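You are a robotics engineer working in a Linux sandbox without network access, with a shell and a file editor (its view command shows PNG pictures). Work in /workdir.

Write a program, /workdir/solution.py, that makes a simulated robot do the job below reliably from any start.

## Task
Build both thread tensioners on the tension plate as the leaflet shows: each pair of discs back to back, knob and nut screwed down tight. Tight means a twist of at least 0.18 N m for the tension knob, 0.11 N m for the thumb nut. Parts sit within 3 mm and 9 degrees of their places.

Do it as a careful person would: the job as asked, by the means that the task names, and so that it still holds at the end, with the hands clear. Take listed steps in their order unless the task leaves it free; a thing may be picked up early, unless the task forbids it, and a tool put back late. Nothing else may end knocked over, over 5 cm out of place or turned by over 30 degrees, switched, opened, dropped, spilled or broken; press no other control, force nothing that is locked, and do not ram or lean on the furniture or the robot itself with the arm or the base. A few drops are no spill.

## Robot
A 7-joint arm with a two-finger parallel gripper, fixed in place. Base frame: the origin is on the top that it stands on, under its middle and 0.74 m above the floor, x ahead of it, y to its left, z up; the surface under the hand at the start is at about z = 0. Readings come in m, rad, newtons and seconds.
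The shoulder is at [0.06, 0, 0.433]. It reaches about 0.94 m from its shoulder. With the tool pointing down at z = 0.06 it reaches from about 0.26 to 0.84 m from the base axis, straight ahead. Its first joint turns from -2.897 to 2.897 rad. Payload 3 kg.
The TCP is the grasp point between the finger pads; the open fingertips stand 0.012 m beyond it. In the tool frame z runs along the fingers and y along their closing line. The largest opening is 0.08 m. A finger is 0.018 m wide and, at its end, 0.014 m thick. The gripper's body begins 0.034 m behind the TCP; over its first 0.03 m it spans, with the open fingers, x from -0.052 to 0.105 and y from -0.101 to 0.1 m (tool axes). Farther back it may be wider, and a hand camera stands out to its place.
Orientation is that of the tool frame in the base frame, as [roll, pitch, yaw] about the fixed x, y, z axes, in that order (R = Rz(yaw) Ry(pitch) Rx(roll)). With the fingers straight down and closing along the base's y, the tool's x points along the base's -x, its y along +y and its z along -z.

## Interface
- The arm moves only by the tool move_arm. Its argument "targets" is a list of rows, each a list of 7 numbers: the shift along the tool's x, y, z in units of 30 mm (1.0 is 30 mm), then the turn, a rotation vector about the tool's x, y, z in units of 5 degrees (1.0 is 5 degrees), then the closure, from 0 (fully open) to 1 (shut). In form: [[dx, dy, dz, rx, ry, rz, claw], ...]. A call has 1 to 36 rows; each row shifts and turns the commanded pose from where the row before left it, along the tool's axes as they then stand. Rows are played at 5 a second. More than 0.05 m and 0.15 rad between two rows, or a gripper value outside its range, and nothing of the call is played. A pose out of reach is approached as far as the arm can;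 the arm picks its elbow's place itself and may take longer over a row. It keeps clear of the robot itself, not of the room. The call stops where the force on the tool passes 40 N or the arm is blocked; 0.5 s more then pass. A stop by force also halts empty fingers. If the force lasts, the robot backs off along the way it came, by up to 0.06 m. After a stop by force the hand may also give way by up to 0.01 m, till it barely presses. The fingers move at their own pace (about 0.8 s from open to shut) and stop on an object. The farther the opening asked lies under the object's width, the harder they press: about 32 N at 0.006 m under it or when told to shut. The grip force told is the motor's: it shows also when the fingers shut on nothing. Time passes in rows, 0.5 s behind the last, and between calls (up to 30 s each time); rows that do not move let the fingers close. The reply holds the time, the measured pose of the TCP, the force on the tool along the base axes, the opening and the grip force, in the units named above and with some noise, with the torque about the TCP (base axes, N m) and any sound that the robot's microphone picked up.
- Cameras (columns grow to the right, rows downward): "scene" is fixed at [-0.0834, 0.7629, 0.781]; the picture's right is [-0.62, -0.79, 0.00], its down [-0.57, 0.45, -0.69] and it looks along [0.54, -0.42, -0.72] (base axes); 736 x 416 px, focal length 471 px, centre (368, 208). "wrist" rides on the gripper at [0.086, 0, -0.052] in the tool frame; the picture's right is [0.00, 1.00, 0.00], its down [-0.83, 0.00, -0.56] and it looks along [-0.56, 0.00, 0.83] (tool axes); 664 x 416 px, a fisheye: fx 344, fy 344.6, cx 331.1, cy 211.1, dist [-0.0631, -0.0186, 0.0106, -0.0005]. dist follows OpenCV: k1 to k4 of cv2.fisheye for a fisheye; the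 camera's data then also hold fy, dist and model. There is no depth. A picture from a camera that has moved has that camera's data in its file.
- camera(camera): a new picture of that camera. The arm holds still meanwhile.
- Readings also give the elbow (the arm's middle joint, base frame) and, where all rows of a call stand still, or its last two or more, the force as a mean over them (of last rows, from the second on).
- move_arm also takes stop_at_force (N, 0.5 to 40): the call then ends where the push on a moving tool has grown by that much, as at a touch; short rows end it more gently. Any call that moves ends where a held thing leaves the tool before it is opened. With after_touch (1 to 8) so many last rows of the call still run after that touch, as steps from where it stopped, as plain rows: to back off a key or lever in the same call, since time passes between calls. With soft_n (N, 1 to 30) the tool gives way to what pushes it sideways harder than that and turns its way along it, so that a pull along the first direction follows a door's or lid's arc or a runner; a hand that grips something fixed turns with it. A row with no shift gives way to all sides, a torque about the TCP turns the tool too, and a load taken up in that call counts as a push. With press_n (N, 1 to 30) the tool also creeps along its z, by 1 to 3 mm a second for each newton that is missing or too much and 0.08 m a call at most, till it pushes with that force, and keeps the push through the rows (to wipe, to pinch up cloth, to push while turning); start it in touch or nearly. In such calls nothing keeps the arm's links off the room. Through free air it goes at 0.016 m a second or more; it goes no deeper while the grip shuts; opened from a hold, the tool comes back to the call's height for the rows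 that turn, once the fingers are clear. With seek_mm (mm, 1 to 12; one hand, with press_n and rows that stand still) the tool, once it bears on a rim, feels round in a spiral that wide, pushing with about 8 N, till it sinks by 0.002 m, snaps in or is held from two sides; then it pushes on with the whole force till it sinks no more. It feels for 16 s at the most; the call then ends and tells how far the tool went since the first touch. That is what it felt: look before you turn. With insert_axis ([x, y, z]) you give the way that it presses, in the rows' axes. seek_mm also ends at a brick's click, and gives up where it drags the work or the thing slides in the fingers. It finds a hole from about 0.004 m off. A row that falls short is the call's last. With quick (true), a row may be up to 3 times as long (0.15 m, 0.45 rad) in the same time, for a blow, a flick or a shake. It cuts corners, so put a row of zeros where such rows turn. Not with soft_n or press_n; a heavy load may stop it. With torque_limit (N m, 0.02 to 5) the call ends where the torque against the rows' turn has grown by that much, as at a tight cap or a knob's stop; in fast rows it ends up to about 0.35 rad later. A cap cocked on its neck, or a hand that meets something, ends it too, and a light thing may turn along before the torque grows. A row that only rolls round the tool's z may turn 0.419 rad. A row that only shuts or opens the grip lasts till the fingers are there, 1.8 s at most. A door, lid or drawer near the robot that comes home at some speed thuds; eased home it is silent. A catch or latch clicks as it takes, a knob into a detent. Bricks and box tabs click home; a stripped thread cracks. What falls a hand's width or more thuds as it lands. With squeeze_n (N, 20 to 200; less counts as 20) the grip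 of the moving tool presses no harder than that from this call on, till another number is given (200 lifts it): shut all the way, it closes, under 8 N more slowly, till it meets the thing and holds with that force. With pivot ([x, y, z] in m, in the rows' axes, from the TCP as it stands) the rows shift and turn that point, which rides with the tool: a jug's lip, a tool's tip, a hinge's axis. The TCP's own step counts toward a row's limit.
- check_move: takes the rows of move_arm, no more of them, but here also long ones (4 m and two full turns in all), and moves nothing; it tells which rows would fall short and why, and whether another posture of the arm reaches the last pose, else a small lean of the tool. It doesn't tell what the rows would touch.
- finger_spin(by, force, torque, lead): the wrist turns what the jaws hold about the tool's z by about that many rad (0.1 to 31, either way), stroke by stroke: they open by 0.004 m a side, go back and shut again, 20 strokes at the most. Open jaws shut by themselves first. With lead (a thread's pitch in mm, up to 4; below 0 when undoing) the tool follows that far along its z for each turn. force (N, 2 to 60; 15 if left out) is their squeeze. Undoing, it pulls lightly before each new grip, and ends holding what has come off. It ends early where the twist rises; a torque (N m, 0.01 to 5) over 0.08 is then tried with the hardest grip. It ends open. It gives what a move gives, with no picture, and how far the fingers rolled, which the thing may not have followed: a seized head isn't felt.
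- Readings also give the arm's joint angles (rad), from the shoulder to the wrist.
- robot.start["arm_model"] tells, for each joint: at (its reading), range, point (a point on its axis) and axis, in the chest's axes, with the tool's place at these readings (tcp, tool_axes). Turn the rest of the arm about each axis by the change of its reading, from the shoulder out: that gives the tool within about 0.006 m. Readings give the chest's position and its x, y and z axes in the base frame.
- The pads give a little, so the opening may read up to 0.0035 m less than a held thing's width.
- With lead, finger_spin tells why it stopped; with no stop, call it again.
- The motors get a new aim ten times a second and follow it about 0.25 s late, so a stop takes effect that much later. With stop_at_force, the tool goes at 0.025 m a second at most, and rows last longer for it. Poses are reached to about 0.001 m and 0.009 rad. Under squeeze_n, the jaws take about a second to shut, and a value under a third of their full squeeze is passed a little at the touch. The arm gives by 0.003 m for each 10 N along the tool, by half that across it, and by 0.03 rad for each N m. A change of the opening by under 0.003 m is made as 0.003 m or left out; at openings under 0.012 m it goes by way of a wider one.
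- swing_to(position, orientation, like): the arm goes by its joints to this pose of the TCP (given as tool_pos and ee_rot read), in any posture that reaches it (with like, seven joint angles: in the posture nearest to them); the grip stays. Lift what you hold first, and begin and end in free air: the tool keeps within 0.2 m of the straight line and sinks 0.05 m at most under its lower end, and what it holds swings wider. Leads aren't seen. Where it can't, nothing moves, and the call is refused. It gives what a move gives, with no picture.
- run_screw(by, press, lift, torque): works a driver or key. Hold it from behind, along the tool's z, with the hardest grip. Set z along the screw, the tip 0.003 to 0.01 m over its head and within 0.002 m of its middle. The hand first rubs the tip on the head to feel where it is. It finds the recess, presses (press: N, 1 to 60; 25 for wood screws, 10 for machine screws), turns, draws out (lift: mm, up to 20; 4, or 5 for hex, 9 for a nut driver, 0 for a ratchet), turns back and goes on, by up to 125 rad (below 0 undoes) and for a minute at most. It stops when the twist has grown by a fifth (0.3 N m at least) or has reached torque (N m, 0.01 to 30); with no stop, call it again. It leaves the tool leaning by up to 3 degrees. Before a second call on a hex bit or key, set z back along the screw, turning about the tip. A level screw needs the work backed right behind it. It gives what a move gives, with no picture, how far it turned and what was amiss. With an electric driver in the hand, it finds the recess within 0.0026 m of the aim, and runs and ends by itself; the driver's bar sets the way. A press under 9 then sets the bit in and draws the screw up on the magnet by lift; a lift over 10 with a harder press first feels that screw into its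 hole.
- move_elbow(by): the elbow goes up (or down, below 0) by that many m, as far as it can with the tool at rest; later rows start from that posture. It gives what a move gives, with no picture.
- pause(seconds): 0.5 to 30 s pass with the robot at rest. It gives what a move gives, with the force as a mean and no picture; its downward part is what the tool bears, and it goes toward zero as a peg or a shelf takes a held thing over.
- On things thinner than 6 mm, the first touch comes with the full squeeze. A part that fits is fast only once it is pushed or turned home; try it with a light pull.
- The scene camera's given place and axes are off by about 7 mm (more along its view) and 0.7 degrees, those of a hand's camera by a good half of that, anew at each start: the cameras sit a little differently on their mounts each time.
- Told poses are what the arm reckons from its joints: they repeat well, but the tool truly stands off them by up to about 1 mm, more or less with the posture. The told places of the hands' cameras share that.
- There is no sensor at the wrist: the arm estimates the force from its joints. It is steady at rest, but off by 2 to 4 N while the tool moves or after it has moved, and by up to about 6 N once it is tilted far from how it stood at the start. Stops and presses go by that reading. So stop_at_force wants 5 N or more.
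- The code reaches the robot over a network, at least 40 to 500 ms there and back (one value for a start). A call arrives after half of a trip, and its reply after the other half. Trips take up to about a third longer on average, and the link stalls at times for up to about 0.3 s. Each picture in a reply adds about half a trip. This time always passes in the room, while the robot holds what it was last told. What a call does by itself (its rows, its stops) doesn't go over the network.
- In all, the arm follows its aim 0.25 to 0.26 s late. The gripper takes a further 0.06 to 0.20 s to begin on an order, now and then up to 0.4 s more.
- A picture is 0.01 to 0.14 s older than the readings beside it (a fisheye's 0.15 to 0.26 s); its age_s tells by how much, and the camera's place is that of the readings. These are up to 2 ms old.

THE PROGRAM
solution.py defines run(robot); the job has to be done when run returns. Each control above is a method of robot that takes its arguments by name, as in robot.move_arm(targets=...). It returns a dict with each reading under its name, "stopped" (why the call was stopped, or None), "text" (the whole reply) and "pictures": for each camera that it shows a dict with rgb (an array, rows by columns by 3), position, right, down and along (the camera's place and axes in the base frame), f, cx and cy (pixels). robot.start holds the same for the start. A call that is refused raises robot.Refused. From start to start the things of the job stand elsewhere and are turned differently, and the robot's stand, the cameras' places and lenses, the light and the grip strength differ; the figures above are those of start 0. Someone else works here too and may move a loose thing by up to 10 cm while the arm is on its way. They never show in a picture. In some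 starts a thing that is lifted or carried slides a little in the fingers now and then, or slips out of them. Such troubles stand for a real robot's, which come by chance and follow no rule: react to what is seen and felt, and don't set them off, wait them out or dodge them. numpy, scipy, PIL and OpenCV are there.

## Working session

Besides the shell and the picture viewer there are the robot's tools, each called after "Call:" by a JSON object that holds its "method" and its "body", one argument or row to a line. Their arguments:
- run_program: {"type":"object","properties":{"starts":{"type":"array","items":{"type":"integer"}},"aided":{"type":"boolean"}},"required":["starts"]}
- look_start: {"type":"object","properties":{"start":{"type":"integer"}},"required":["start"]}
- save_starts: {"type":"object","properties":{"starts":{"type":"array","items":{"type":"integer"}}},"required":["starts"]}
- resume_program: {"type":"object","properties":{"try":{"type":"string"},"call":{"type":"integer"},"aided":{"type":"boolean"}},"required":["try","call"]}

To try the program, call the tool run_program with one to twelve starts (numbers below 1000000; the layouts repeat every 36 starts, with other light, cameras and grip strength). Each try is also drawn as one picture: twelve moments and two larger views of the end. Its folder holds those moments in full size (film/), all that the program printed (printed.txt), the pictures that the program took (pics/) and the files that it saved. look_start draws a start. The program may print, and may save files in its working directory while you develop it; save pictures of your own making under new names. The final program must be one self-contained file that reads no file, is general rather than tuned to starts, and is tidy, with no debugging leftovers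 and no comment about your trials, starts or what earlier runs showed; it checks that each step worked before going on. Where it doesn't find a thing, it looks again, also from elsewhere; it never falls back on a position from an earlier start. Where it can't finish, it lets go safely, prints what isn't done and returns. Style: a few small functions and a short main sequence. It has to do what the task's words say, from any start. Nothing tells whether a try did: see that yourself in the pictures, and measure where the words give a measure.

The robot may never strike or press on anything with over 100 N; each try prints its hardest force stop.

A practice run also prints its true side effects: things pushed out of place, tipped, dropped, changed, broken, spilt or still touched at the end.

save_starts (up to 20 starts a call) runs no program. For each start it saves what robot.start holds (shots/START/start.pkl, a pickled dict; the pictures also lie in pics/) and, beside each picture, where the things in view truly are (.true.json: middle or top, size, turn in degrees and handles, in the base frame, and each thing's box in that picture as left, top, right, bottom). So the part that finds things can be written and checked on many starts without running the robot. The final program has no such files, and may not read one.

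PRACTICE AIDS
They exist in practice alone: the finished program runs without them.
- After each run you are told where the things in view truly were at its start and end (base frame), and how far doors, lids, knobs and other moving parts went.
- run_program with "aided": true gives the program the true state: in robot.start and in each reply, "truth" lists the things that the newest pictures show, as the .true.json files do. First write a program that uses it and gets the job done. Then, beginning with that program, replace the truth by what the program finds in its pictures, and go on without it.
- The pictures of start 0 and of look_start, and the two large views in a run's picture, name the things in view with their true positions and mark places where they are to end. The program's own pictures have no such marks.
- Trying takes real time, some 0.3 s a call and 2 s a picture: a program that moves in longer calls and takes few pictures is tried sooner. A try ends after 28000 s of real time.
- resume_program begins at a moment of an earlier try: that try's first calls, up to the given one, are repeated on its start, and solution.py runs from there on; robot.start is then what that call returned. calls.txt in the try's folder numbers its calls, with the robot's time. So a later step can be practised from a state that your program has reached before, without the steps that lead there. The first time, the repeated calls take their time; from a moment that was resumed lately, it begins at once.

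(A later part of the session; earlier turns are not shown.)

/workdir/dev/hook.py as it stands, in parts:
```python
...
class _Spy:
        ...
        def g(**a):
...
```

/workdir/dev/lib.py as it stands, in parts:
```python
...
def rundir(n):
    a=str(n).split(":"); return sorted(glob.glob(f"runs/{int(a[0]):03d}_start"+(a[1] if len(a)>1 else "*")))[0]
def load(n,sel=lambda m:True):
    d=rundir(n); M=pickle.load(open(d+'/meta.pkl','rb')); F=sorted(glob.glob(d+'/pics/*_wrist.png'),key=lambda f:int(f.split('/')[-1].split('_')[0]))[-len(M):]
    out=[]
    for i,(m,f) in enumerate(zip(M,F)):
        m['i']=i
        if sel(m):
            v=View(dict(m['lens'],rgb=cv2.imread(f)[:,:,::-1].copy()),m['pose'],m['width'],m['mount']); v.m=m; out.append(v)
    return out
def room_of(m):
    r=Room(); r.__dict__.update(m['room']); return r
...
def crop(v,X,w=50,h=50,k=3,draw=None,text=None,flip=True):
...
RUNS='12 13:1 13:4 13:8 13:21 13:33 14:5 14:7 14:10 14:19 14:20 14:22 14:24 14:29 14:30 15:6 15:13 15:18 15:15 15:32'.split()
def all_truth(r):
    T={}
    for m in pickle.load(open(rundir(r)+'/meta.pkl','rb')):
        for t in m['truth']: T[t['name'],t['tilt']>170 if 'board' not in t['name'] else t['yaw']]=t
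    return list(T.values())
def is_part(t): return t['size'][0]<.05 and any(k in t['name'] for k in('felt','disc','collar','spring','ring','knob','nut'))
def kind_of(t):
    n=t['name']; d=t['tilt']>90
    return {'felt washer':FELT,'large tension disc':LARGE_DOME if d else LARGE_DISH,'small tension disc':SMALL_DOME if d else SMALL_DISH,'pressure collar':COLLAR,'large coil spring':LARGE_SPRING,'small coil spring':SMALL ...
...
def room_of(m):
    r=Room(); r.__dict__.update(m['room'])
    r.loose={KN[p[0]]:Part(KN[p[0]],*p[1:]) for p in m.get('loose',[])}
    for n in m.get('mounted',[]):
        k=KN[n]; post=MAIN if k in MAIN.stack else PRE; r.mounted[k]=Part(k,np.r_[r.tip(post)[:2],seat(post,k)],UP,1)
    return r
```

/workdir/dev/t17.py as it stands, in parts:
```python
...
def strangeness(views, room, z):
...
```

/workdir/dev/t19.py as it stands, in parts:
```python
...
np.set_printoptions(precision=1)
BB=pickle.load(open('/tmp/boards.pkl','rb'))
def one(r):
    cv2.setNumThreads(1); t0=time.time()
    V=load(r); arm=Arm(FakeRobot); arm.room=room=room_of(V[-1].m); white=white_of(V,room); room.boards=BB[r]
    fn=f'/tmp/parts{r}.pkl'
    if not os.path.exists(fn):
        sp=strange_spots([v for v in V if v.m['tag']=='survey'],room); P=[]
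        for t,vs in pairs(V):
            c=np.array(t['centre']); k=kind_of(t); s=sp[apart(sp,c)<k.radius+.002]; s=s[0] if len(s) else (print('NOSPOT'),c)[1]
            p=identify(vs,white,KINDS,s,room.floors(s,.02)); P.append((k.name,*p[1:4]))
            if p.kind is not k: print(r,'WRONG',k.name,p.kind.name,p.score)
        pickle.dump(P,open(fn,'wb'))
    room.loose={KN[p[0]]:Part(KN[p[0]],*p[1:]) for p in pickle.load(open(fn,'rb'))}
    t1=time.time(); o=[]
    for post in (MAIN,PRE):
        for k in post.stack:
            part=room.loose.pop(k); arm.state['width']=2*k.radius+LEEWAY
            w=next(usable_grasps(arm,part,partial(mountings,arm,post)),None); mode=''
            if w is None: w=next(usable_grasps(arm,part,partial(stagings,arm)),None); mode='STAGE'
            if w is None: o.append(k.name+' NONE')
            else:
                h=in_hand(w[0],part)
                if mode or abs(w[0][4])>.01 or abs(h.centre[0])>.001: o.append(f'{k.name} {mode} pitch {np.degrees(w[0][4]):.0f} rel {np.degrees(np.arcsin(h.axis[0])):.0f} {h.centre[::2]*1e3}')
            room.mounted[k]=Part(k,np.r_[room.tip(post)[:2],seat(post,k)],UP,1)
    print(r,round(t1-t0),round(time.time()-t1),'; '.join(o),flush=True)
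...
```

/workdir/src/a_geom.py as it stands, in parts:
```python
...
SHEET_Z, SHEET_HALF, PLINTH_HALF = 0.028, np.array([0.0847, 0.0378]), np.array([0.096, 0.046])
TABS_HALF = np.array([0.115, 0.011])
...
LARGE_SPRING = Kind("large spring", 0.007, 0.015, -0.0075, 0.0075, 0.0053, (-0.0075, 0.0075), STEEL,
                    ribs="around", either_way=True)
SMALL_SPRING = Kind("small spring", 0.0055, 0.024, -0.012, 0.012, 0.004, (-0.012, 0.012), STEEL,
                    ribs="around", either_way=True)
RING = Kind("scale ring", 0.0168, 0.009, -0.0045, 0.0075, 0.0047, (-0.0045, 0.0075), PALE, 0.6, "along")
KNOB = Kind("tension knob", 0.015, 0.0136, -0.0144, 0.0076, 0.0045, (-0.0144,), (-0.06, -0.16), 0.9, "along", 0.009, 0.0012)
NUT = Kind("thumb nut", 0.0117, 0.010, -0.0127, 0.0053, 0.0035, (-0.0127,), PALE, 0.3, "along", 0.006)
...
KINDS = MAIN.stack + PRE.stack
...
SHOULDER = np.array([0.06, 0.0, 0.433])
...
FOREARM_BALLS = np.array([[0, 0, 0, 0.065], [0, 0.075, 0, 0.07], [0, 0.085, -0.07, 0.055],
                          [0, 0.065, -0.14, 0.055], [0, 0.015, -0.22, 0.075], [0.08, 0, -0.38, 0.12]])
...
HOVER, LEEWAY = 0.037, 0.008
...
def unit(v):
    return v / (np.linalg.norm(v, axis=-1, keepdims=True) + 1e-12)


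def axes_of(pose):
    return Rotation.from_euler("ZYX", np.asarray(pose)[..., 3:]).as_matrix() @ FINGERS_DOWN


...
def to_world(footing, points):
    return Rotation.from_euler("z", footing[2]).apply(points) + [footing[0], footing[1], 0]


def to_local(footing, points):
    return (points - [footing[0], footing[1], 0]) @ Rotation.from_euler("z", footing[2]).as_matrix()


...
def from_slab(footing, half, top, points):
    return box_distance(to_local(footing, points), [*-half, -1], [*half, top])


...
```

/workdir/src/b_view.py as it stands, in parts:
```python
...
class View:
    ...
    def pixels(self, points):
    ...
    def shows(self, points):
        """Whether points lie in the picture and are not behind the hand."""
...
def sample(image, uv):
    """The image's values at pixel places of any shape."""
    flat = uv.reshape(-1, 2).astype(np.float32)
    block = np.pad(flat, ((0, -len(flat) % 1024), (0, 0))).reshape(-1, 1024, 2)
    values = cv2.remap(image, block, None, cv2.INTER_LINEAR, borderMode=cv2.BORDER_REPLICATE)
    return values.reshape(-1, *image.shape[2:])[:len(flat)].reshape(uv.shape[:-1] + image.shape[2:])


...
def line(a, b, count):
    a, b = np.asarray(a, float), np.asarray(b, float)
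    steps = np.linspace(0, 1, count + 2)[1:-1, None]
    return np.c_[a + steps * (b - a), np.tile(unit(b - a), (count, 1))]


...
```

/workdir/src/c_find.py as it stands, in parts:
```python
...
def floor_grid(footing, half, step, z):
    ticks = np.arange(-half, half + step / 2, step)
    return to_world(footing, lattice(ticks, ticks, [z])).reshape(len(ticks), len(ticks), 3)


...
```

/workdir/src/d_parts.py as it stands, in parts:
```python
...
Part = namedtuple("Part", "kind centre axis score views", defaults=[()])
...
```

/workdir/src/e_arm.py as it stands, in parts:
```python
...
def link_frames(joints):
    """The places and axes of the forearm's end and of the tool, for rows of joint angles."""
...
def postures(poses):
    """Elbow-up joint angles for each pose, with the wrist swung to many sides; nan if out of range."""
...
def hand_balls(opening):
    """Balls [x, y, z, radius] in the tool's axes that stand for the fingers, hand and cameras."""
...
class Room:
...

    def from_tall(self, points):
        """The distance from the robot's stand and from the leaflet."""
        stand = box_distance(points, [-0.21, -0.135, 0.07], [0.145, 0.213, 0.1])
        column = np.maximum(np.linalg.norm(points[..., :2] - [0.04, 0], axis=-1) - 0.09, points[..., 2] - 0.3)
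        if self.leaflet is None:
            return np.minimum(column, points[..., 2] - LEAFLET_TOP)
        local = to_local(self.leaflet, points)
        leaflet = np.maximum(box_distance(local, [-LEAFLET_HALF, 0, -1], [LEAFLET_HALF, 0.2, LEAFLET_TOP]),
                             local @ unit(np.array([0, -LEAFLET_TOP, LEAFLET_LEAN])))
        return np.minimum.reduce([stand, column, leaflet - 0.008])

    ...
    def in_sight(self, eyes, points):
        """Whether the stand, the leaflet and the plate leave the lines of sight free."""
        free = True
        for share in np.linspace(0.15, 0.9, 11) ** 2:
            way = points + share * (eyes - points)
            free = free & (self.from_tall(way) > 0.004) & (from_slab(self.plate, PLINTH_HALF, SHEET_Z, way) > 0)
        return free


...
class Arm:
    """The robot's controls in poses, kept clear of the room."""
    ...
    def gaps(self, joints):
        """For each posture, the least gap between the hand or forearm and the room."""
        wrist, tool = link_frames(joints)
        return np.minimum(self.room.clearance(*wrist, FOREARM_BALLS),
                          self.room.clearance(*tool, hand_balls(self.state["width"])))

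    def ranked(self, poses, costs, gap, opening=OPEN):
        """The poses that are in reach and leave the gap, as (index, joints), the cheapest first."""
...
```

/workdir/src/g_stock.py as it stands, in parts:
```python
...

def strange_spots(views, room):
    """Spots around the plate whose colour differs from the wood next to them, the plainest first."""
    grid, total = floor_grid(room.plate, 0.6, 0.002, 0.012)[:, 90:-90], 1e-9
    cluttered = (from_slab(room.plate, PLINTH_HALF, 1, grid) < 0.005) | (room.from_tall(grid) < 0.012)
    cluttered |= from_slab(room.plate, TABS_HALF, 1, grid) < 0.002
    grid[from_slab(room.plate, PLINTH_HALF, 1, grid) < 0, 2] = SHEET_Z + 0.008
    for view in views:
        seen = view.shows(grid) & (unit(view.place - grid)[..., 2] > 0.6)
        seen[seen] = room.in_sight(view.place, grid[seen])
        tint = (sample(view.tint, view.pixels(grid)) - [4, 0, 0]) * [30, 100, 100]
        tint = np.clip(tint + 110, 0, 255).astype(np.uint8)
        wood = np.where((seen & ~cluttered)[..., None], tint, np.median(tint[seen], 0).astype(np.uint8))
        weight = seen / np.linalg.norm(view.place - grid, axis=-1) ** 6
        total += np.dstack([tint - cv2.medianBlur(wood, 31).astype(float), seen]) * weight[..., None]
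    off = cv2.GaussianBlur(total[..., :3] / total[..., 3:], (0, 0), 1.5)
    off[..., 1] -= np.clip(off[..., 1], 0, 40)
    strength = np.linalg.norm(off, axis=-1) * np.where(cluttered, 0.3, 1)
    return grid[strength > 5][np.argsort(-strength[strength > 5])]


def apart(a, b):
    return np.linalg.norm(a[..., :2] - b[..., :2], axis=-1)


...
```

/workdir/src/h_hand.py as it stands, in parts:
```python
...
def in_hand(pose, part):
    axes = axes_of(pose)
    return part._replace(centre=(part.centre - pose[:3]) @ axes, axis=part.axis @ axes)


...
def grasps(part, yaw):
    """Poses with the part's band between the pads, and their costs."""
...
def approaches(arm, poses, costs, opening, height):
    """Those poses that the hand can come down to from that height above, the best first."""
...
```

View /workdir/v/a.png

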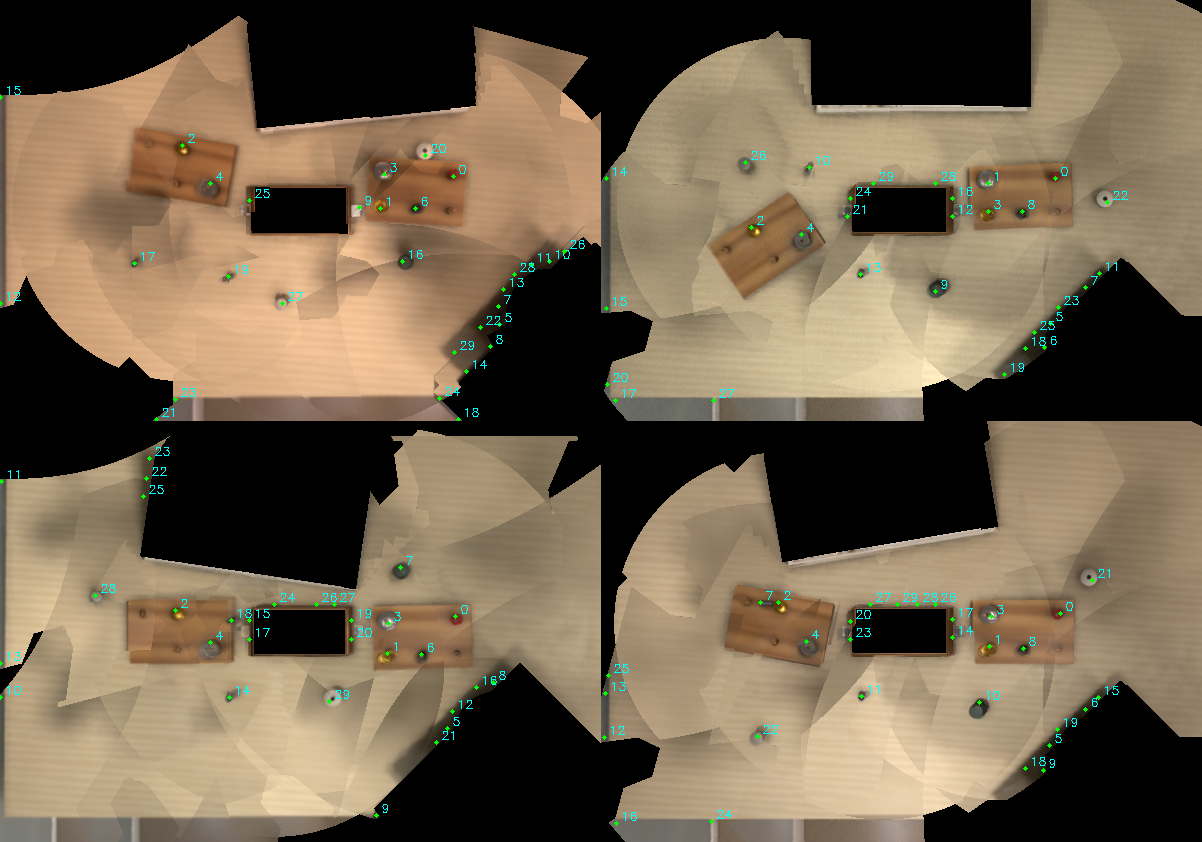

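```bash
cd /workdir && python3 - <<'E'
s=open('src/g_stock.py').read()
i=s.index('def strange_spots'); j=s.index('def apart')
s=s[:i]+'''def strangeness(views, room, grid):
    """How much the colour at each place of a grid differs from that around it, long edges left out."""
    total = 1e-9
    for view in views:
        seen = view.shows(grid) & (unit(view.place - grid)[..., 2] > 0.6)
        seen[seen] = room.in_sight(view.place, grid[seen])
        tint = (sample(view.tint, view.pixels(grid)) - [4, 0, 0]) * [30, 100, 100]
        tint = np.clip(tint + 110, 0, 255).astype(np.uint8)
        weight = seen / np.linalg.norm(view.place - grid, axis=-1) ** 6
        total += np.dstack([tint - cv2.medianBlur(tint, 31).astype(float), seen]) * weight[..., None]
    off = cv2.GaussianBlur(total[..., :3] / total[..., 3:], (0, 0), 1.5)
    off[..., 1] -= np.clip(off[..., 1], 0, 40)
    strength = np.linalg.norm(off, axis=-1).astype(np.float32)
    strokes = [cv2.line(np.zeros((31, 31), np.uint8), (k, 0), (30 - k, 30), 1) for k in range(0, 31, 3)]
    return strength - np.max([cv2.morphologyEx(strength, cv2.MORPH_OPEN, np.ascontiguousarray(kernel))
                              for stroke in strokes for kernel in (stroke, stroke.T)], 0)


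def strange_spots(views, room):
    """Spots where a part may lie, the most striking first."""
    grid = floor_grid(room.plate, 0.56, 0.002, 0.012)[:, 110:-110]
    plinth = from_slab(room.plate, PLINTH_HALF, 1, grid)
    grid[plinth < 0, 2] = SHEET_Z + 0.004
    cluttered = (plinth < 0.003) | (from_slab(room.plate, TABS_HALF, 1, grid) < 0.003) | (room.from_tall(grid) < 0.008)
    strength = strangeness(views, room, grid) * np.where(cluttered, 0.3, 1) * (apart(grid, SHOULDER) < 0.92)
    return grid[strength > 4][np.argsort(-strength[strength > 4])]


'''+s[j:]
open('src/g_stock.py','w').write(s)
s=open('src/e_arm.py').read()
s=s.replace("def from_tall(self, points):","def from_tall(self, points, underside=0.07):").replace("[-0.21, -0.135, 0.07]","[-0.21, -0.135, underside]").replace("self.from_tall(way) > 0.004","self.from_tall(way, 0) > 0.002")
open('src/e_arm.py','w').write(s)
E
cat >> dev/lib.py <<'E'
def first_truth(r):
    T={}
    for m in pickle.load(open(rundir(r)+'/meta.pkl','rb'))[:15]:
        for t in m['truth']:
            if is_part(t): T[kind_of(t)]=t
    return T
E
cat > dev/t20.py <<'E'
from lib import *
for r in sys.argv[1:] or RUNS+'16:2 16:3 16:9 16:10'.split():
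    V=load(r,lambda m:'overview' in m['stack'] and m['i']<16); room=room_of(V[0].m); T=first_truth(r); t0=time.time()
    sp=strange_spots(V,room); o=[]; t1=time.time()-t0
    while len(sp) and T:
        k=min(T,key=lambda k:apart(np.array(T[k]['centre']),sp[0])); c=np.array(T[k]['centre']); s=sp[0]
        if apart(c,s)<.018: del T[k]; sp=sp[apart(sp,c)>k.radius+.006]
        else: o.append(tuple((to_local(room.plate,s)[:2]*1e3).round().astype(int).tolist()))
        sp=sp[apart(sp,s)>.012]
    print(r,round(t1,1),len(o),o[:8],[k.name for k in T])
E
python3 dev/t20.py; python3 - <<'E'
import sys; sys.path.insert(0,'dev')
from lib import *
M=pickle.load(open(rundir('16:9')+'/meta.pkl','rb'))
for m in M:
    if 1850<m['n']<1865: r=room_of(m); print(m['n'],m['pose'],to_local(r.leaflet,m['pose'][:3]),np.round(m['q'],2))
print(r.plate,r.leaflet)
E
grep -n "^18[456]" runs/016_start9/log.txt | cut -c1-200;  grep  "ring" runs/016_start9/log.txt | grep -v spring | awk '$9>.4'| cut -c1-200 | head; grep  "coil" runs/016_start10/log.txt | awk '$9>.35' | head; grep  "nut" runs/016_start3/log.txt | awk '$9>.35' | head -3
```

```text
12 4.0 2 [(-120, -4), (-120, 8)] []
13:1 3.6 1 [(-120, -4)] []
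13:4 3.9 61 [(218, -62), (276, 68), (214, -50), (-120, -4), (218, -126), (108, -180), (212, -74), (-120, 8)] ['tension knob']
13:8 3.4 5 [(94, -176), (226, -70), (164, -162), (216, -136), (-120, -2)] []
13:21 2.4 1 [(-120, -4)] []
13:33 3.4 4 [(342, -70), (344, -82), (112, 178), (-120, -2)] []
14:5 3.3 3 [(202, -88), (338, -68), (266, -112)] []
14:7 2.0 3 [(330, -92), (-120, 6), (298, -148)] []
14:10 2.2 6 [(312, 20), (194, -42), (262, -40), (312, -28), (196, -30), (260, -28)] []
14:19 2.1 5 [(206, -16), (320, 30), (204, -2), (158, -138), (-120, 4)] []
14:20 2.1 4 [(368, 8), (290, -32), (234, 2), (-120, 2)] []
14:22 2.1 4 [(272, -72), (-120, -4), (144, -52), (246, -122)] []
14:24 2.3 3 [(336, 24), (80, -54), (-120, 6)] []
14:29 1.9 0 [] []
14:30 2.3 2 [(304, -62), (346, 10)] []
15:6 2.5 1 [(118, -8)] []
15:13 2.3 7 [(118, -4), (270, -276), (308, -340), (274, -296), (120, 8), (-334, -128), (202, 80)] []
15:18 2.4 0 [] []
15:15 2.0 6 [(312, 56), (300, 58), (306, 8), (412, 126), (118, 10), (184, -10)] []
15:32 2.5 1 [(148, -166)] []
16:2 2.4 2 [(118, 4), (120, -8)] []
16:3 2.6 0 [] []
16:9 2.8 2 [(118, -4), (120, 8)] []
16:10 2.6 0 [] []
1853 [ 0.4534  0.0902  0.0948  2.6196  0.003  -0.0016] [ 0.1565 -0.0714  0.0948] [ 0.24  0.45 -0.01  2.64  0.04  0.05 -2.43]
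1857 [ 0.4775  0.0802  0.0955 -0.2636 -0.002  -0.0006] [ 0.1431 -0.049   0.0955] [ 0.2   0.47 -0.    2.57  0.02  0.1   0.44]
1863 [ 0.2099 -0.1289  0.0539 -0.5276  0.604  -0.0016] [ 0.4826 -0.0406  0.0539] [-0.68  0.52 -0.02  2.8  -0.21  0.43  0.05]
[0.4661 0.1351 3.9283] [0.6216 0.1261 3.78  ]
369:1843   3385 inspect [0.487, 0.083, 0.012] thumb nut 0.27 tilt 90 [503, 504, 505, 506] ('large tension disc', [18.9, -6.6, -4.3], 180)
370:1843   3385 inspect [0.374, 0.083, 0.012] thumb nut 0.21 tilt 93 [487, 488] ('large tension disc', [-57.5, -5.7, -4.1], 180)
371:1843   3385 inspect [0.561, 0.185, 0.012] thumb nut 0.22 tilt 87 [479, 480] ('small tension disc', [64.6, 5.2, 0.5], 180)
372:1850   3402 inspect [0.876, 0.17, 0.012] scale ring 0.24 tilt 18 [507, 508] ('thumb nut', [55.6, -212.5, 8.8], 0)
373:1857   3418 inspect [0.478, 0.073, 0.012] scale ring 0.27 tilt 16 [503, 504, 509, 510] ('large tension disc', [18.8, -13.7, -6.2], 180)
374:1858   3418 POSTURE OFF 1858 [ 0.01  0.01 -0.01 -0.03  0.01 -0.03  0.21] [ 0.26  0.46 -0.    2.62  0.    0.06 -1.57]
375:1858   3425   stopped swing_to the force on the tool passed its limit at 43 N (the readings are from after the stop); the commanded pose is now the measured one
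376:1866   3436 inspect [0.137, -0.087, 0.012] thumb nut 0.0821 tilt 90 [511, 512] ('peg board', [-172.8, -60.2, -0.3], 0)
1080   1916 TROUBLE the scale ring is not to be seen
1259   2268 TROUBLE the scale ring is not to be seen
1467   2690 TROUBLE the scale ring is not to be seen
  82    123 inspect [0.735, 0.254, 0.012] small spring 0.56 tilt 90 [19, 20, 23, 24] ('small coil spring', [0.1, 0.2, -0.3], 90)
 169    254 inspect [0.465, 0.249, 0.012] large spring 0.7 tilt 0 [49, 50] ('large coil spring', [-0.4, 0.8, -0.5], 0)
 423    626    true in hand large coil spring [-0.2  -0.37 -0.28] 0 pic 106
 428    630    true in hand large coil spring [-0.19 -0.34 -0.78] 0 pic 107
 437    639    true in hand large coil spring [-0.35 -0.9  -0.07] 0 pic 108
1040   1635 inspect [0.736, 0.255, 0.012] small spring 0.54 tilt 90 [271, 272, 273, 274] ('small coil spring', [0.3, 0.4, -0.3], 90)
1082   1695 inspect [0.736, 0.255, 0.012] small spring 0.51 tilt 90 [284, 285, 286, 287] ('small coil spring', [0.3, 0.4, -0.3], 90)
1125   1757 inspect [0.736, 0.255, 0.012] small spring 0.53 tilt 90 [297, 298, 299, 300] ('small coil spring', [0.3, 0.5, -0.3], 90)
1168   1816 inspect [0.736, 0.255, 0.012] small spring 0.53 tilt 90 [310, 311, 312, 313] ('small coil spring', [0.1, 0.5, -0.4], 90)
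1055   2062 inspect [0.622, 0.775, 0.012] thumb nut 0.38 tilt 89 [254, 255, 272, 273] ('peg board', [-35.4, 410.1, -0.5], 0)
1083   2128 inspect [0.627, 0.763, 0.012] thumb nut 0.39 tilt 88 [254, 255, 280, 281] ('peg board', [-34.8, 410.5, -0.4], 0)
1204   2372 inspect [0.635, 0.776, 0.012] thumb nut 0.42 tilt 88 [315, 316, 317, 318] ('peg board', [-33.0, 412.2, -0.5], 0)
```

```bash
cd /workdir && cat > dev/t21.py <<'E'
from lib import *
def arm_at(r,n):
    M=pickle.load(open(rundir(r)+'/meta.pkl','rb')); m=[m for m in M if m['n']<=n][-1]
    arm=Arm(FakeRobot); arm.room=room_of(m); arm.state=dict(arm.state,width=m['width']); arm.state['joint angles']=m['q']; return arm,m
if __name__=='__main__':
    arm,m=arm_at('16:9',1857); q=np.array([[.27,.47,-.01,2.59,.01,.03,-1.36]]); r=arm.room
    (wp,wa),(p,a)=link_frames(q); print(p,to_local(r.leaflet,p),to_local(r.plate,p),arm.gaps(q),m['width'])
    B=hand_balls(m['width']); P=p[0]+B[:,:3]@a[0].T
    for f in (r.from_tall,r.from_things): d=f(P)-B[:,3]; print(d.min(),B[d.argmin()])
    B=FOREARM_BALLS; P=wp[0]+B[:,:3]@wa[0].T; print(r.from_tall(P)-B[:,3],to_local(r.leaflet,P))
    print([t for t in m['truth'] if t['name']=='leaflet'],to_world(r.leaflet,[0,.0965,0]),np.degrees(r.leaflet[2]))
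    for run,n,k in (('16:3',891,NUT),('16:9',733,RING),('16:10',999,SMALL_SPRING)):
        arm,m=arm_at(run,n); print(run,[p for p in m['loose'] if p[0]==k.name])
E
python3 dev/t21.py; sed -n '990,1002p' runs/016_start10/calls.txt
```

```text
[[0.4748 0.1084 0.0992]] [[ 0.1284 -0.0733  0.0992]] [[0.0128 0.025  0.0992]] [0.0041] 0.0274
0.035338223116244 [ 0.095  0.    -0.063  0.027]
0.00412657316259292 [0.     0.0277 0.012  0.    ]
[0.1635 0.197  0.2087 0.199  0.1669 0.2536] [[ 0.2194 -0.1112  0.3014]
 [ 0.1911 -0.1807  0.3011]
 [ 0.1925 -0.1923  0.3708]
 [ 0.2052 -0.1762  0.4407]
 [ 0.23   -0.1326  0.5206]
 [ 0.3214 -0.1543  0.6736]]
[{'name': 'leaflet', 'centre': [0.679, 0.048, 0.133], 'size': [0.42, 0.193, 0.265], 'yaw': -144.0, 'tilt': 0, 'foot_top_z': [0.0, 0.265]}] [0.6791 0.0486 0.    ] 216.57525664161633
16:3 [('thumb nut', array([0.6108, 0.7598, 0.0119]), array([-0.6862,  0.7251, -0.0577]), np.float64(0.31233645945400373))]
16:9 [('scale ring', array([0.4617, 0.0935, 0.0371]), array([ 0.3942, -0.275 ,  0.8769]), np.float64(0.3081325984589889))]
16:10 [('small spring', array([0.7331, 0.2512, 0.0137]), array([0.7256, 0.6881, 0.0019]), np.float64(0.5552196977335263))]
990 1568.7 s move_arm
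991 1570.5 s move_arm
992 1572.1 s move_arm
993 1573.2 s pause
994 1573.3 s camera
995 1574.5 s move_arm
996 1576.0 s move_arm
997 1577.0 s pause
998 1577.1 s camera
999 1578.4 s move_arm
1000 1579.7 s move_arm
1001 1580.9 s move_arm
1002 1582.0 s pause
```

```bash
cd /workdir && cat > dev/t22.py <<'E'
from t21 import *
BB=pickle.load(open('/tmp/boards.pkl','rb'))
def why(arm,k):
    room=arm.room; part=room.loose.pop(k); arm.state['width']=op=2*k.radius+LEEWAY
    P,c=grasps(part,room.plate[2]); B=hand_balls(op); pts=P[:,None,:3]+B[:,:3]@axes_of(P).swapaxes(1,2)
    G=np.array([f(pts)-B[:,3] for f in (room.from_tall,room.from_floor,room.from_things)]); g=G.min(2)
    ik=~np.isnan(postures(P)[...,0]).all(1)
    print(k.name,part.centre,part.axis,'plate',to_local(room.plate,part.centre),'leaf',to_local(room.leaflet,part.centre),len(P),'ik',ik.sum(),'free',(g>.0008).sum(1),(g.min(0)>.0008).sum(),'both',(ik&(g.min(0)>.0008)).sum(),len(arm.ranked(P,c,.0008,op)),len(list(approaches(arm,P,c,op,lambda _:HOVER))))
    for i in np.argsort(-(g.min(0)-~ik))[:4]: print('  ',np.degrees(P[i,3:]).round(),in_hand(P[i],part).centre,g[:,i],B[G[:,i].min(0).argmin()])
if __name__=='__main__':
  why(arm_at('16:10',999)[0],SMALL_SPRING)
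  for r,k in (('13:21',RING),('14:22',LARGE_SPRING),('15:18',KNOB),('12',NUT)):
    V=load(r,lambda m:m['i']==12); arm=Arm(FakeRobot); arm.room=room=room_of(V[-1].m); room.boards=BB[r]
    t=[t for t in all_truth(r) if t['name']=='leaflet'][0]; y=np.radians(t['yaw']); room.leaflet=np.r_[to_world([*t['centre'][:2],y],[0,-.0965,0])[:2],y]
    room.loose={KN[p[0]]:Part(KN[p[0]],*p[1:]) for p in pickle.load(open(f'/tmp/parts{r}.pkl','rb')) if KINDS.index(KN[p[0]])>=KINDS.index(k)}
    why(arm,k)
E
python3 dev/t22.py
```

```text
small spring [0.7331 0.2512 0.0137] [0.7256 0.6881 0.0019] plate [-0.2708  0.0567  0.0137] leaf [-0.2656 -0.0735  0.0137] 180 ik 90 free [90  6 90] 3 both 0 0 0
   [ 43. -20.   0.] [0.006 0.    0.009] [-0.0006  0.0017 -0.0003] [ 0.009 -0.09  -0.047  0.013]
   [ 43. -20.   0.] [0.003 0.    0.009] [-0.0006  0.0007 -0.0014] [ 0.095  0.    -0.063  0.027]
   [ 43. -20.   0.] [0.006  0.     0.0075] [-0.0013  0.0003 -0.0017] [ 0.095  0.    -0.063  0.027]
   [ 43. -20.   0.] [0.    0.    0.009] [-0.0006 -0.0003 -0.0024] [ 0.095  0.    -0.063  0.027]
scale ring [0.1673 0.188  0.0045] [0. 0. 1.] plate [0.2578 0.1267 0.0045] leaf [ 0.2455 -0.131   0.0045] 3960 ik 3768 free [ 349  168 3960] 0 both 0 0 0
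   [75. 40. -0.] [-0.006  0.     0.009] [0.0014 0.0002 0.0378] [-0.0092  0.0348  0.012   0.    ]
   [ 0. 50. -0.] [-0.006  0.     0.009] [0.0038 0.0001 0.0879] [-0.0092  0.0208  0.012   0.    ]
   [-15.  50.   0.] [-0.006 -0.     0.009] [0.004  0.0001 0.1081] [-0.0092 -0.0348  0.012   0.    ]
   [15. 50. -0.] [-0.006 -0.     0.009] [0.004  0.0001 0.0622] [-0.0092  0.0348  0.012   0.    ]
large spring [0.8102 0.2871 0.007 ] [-0.8158  0.5784 -0.0007] plate [-0.3505  0.0842  0.007 ] leaf [-0.2987 -0.1584  0.007 ] 180 ik 75 free [180  11  90] 6 both 0 0 0
   [145.  45.   0.] [-0.003 -0.     0.009] [ 0.1368 -0.0004 -0.0011] [-0.065  0.    -0.125  0.035]
   [145.  45.   0.] [-0.006 -0.     0.009] [ 0.1361  0.002  -0.0021] [-0.032  0.    -0.062  0.02 ]
   [145.  45.   0.] [-0.003  -0.      0.0075] [ 0.1355 -0.0005 -0.0022] [-0.065  0.    -0.125  0.035]
   [145.  45.   0.] [-0.006   0.      0.0075] [ 0.1348  0.0016 -0.0031] [-0.032  0.    -0.062  0.02 ]
tension knob [0.1576 0.1698 0.0144] [0. 0. 1.] plate [ 0.0549 -0.1274  0.0144] leaf [ 0.0259 -0.2525  0.0144] 3960 ik 3765 free [ 235 2566 3434] 3 both 3 3 0
   [-15.  40.   0.] [-0.003  0.     0.006] [0.0024 0.0023 0.0067] [-0.046  0.018 -0.05   0.008]
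   [-15.  40.   0.] [-0.003   0.      0.0075] [0.0027 0.0016 0.0062] [-0.046  0.018 -0.05   0.008]
   [-15.  40.   0.] [-0.003  0.     0.009] [0.0032 0.0012 0.0057] [-0.046  0.018 -0.05   0.008]
   [-15.  40.   0.] [-0.006 -0.     0.009] [0.0005 0.004  0.0069] [ 0.009 -0.09  -0.047  0.013]
thumb nut [0.7712 0.4395 0.0127] [0. 0. 1.] plate [-0.3469 -0.1237  0.0127] leaf [-0.2764 -0.3282  0.0127] 3960 ik 401 free [3960 2612 3700] 2552 both 103 81 81
   [-165.   30.    0.] [-0.006 -0.     0.009] [0.2205 0.0085 0.0227] [-0.0092 -0.0297  0.012   0.    ]
   [-150.   30.    0.] [-0.006 -0.     0.009] [0.2214 0.0085 0.026 ] [-0.0092 -0.0297  0.012   0.    ]
   [-135.   30.    0.] [-0.006  0.     0.009] [0.2125 0.0085 0.017 ] [-0.0092 -0.0297  0.012   0.    ]
   [-180.   40.    0.] [-0.006 -0.     0.009] [0.2167 0.0083 0.0166] [-0.0092  0.0157  0.012   0.    ]
```

```bash
cd /workdir && python3 - <<'E'
import sys; sys.path.insert(0,'dev')
from lib import *
ims=[]
for r,k in (('13:4',KNOB),('15:18',KNOB),('13:21',RING)):
    V=load(r); room=room_of(V[-1].m); c=np.array(first_truth(r)[k]['centre']); print(c,to_local(room.plate,c),to_local(room.leaflet,c),room.from_tall(c))
    W=[v for v in V if (v.m['tag']=='survey' and v.shows(c) and unit(v.place-c)[2]>.6) or (v.m['tag'][0]=='near' and kind_of(v.m['tag'][1])==k)]
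    ims+=[crop(v,c,90,90,2,text=f"{v.m['i']} {room.in_sight(v.place,c)}") for v in W][-4:]
grid(ims,4)
E
```

```text
[0.18  0.095 0.011] [0.2956 0.0707 0.011 ] [ 0.3639 -0.0171  0.011 ] 0.06860029154457
[0.157 0.17  0.011] [ 0.0546 -0.128   0.011 ] [ 0.0299 -0.2535  0.011 ] 0.06020797289396149
[0.167 0.188 0.006] [0.2581 0.1267 0.006 ] [ 0.2489 -0.1282  0.006 ] 0.06767569726275453
```

View /workdir/v/a.png

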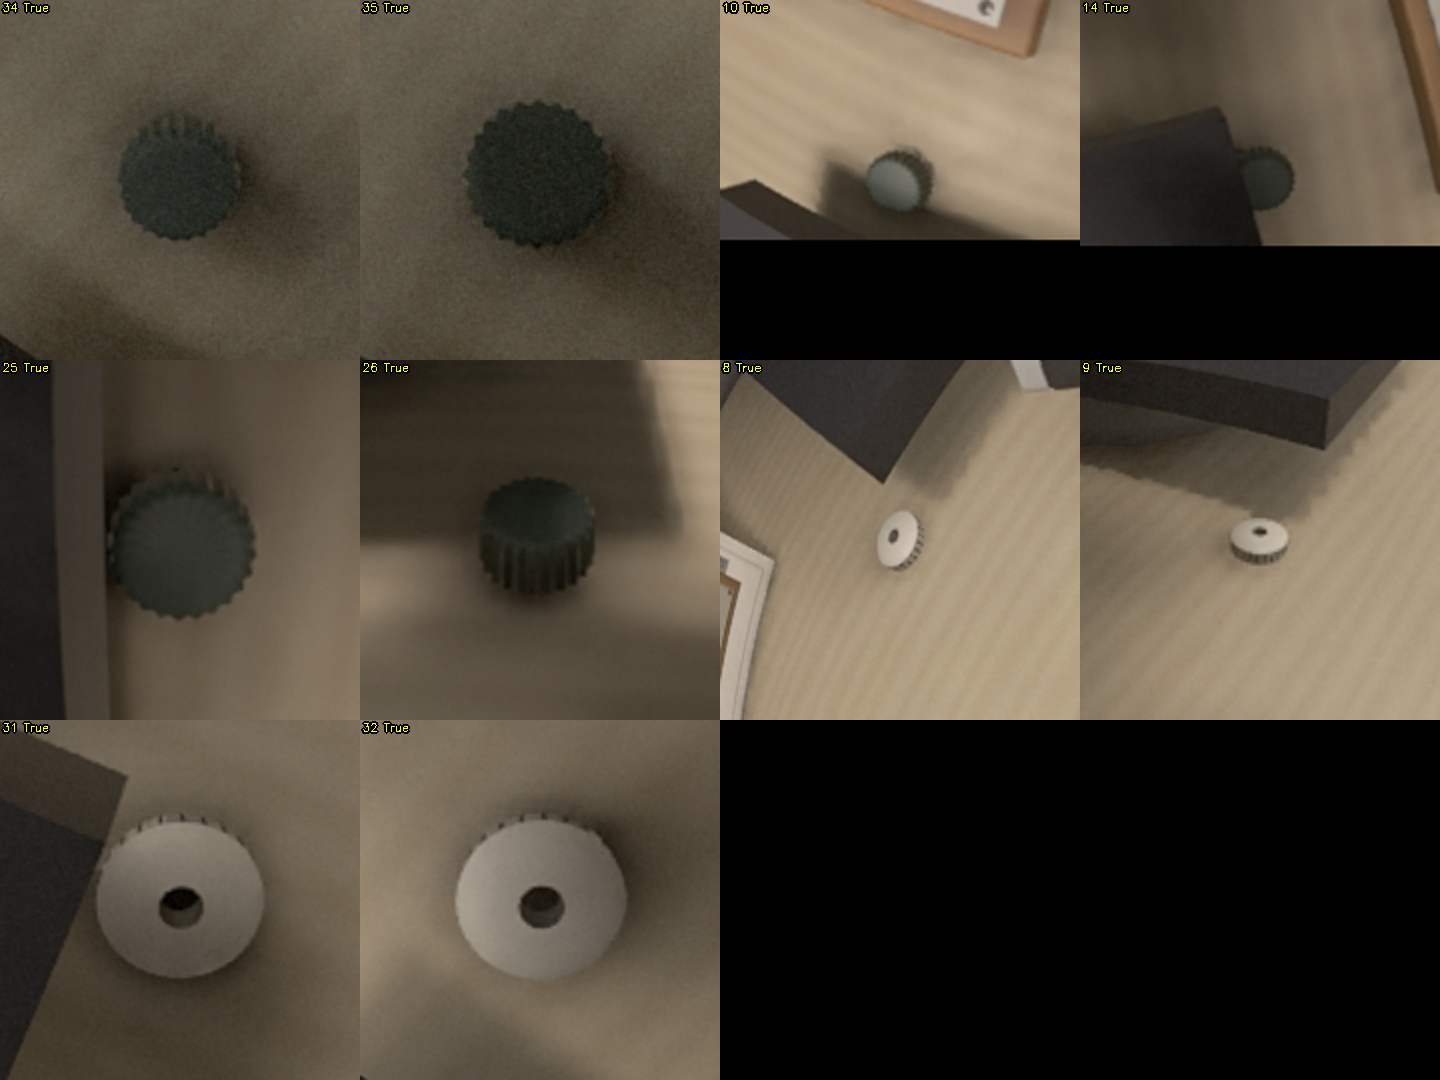

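```bash
cd /workdir && python3 - <<'E'
import sys; sys.path.insert(0,'dev')
from lib import *
ims=[]
for r,k in (('13:4',KNOB),('15:18',KNOB),('13:21',RING),('13:33',KNOB)):
    V=load(r,lambda m:m['tag']=='survey'); room=room_of(V[-1].m); c=np.array(first_truth(r)[k]['centre'])
    print([(bool(v.shows(c)),round(unit(v.place-c)[2],2),bool(room.in_sight(v.place,c))) for v in V])
    g=floor_grid(room.plate, 0.56, 0.002, 0.012)[:, 110:-110]; a=strangeness(V,room,g)
    n=sum(v.shows(g)&(unit(v.place-g)[...,2]>.6)&room.in_sight(v.place,g) for v in V)
    ims.append(np.dstack([np.clip(a*12,0,255),np.clip(a*12,0,255),n*50.]).clip(0,255).astype(np.uint8).transpose(1,0,2)[::-1].copy())
grid(ims,2)
E
```

```text
[(False, np.float64(0.66), True), (False, np.float64(0.72), False), (True, np.float64(0.58), True), (False, np.float64(0.5), True), (False, np.float64(0.36), True), (False, np.float64(0.36), True), (False, np.float64(0.47), True)]
[(True, np.float64(0.97), True), (True, np.float64(0.71), True), (False, np.float64(0.62), True), (True, np.float64(0.9), True), (False, np.float64(0.87), True), (False, np.float64(0.6), True), (False, np.float64(0.68), True), (True, np.float64(0.97), True)]
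[(True, np.float64(0.64), True), (True, np.float64(0.72), True), (True, np.float64(0.63), True), (False, np.float64(0.54), True), (False, np.float64(0.47), True), (False, np.float64(0.49), True)]
[(True, np.float64(0.72), True), (True, np.float64(0.72), True), (True, np.float64(0.7), True), (True, np.float64(0.73), True), (True, np.float64(0.72), True), (False, np.float64(0.5), True), (True, np.float64(0.45), True), (True, np.float64(0.63), True)]
```

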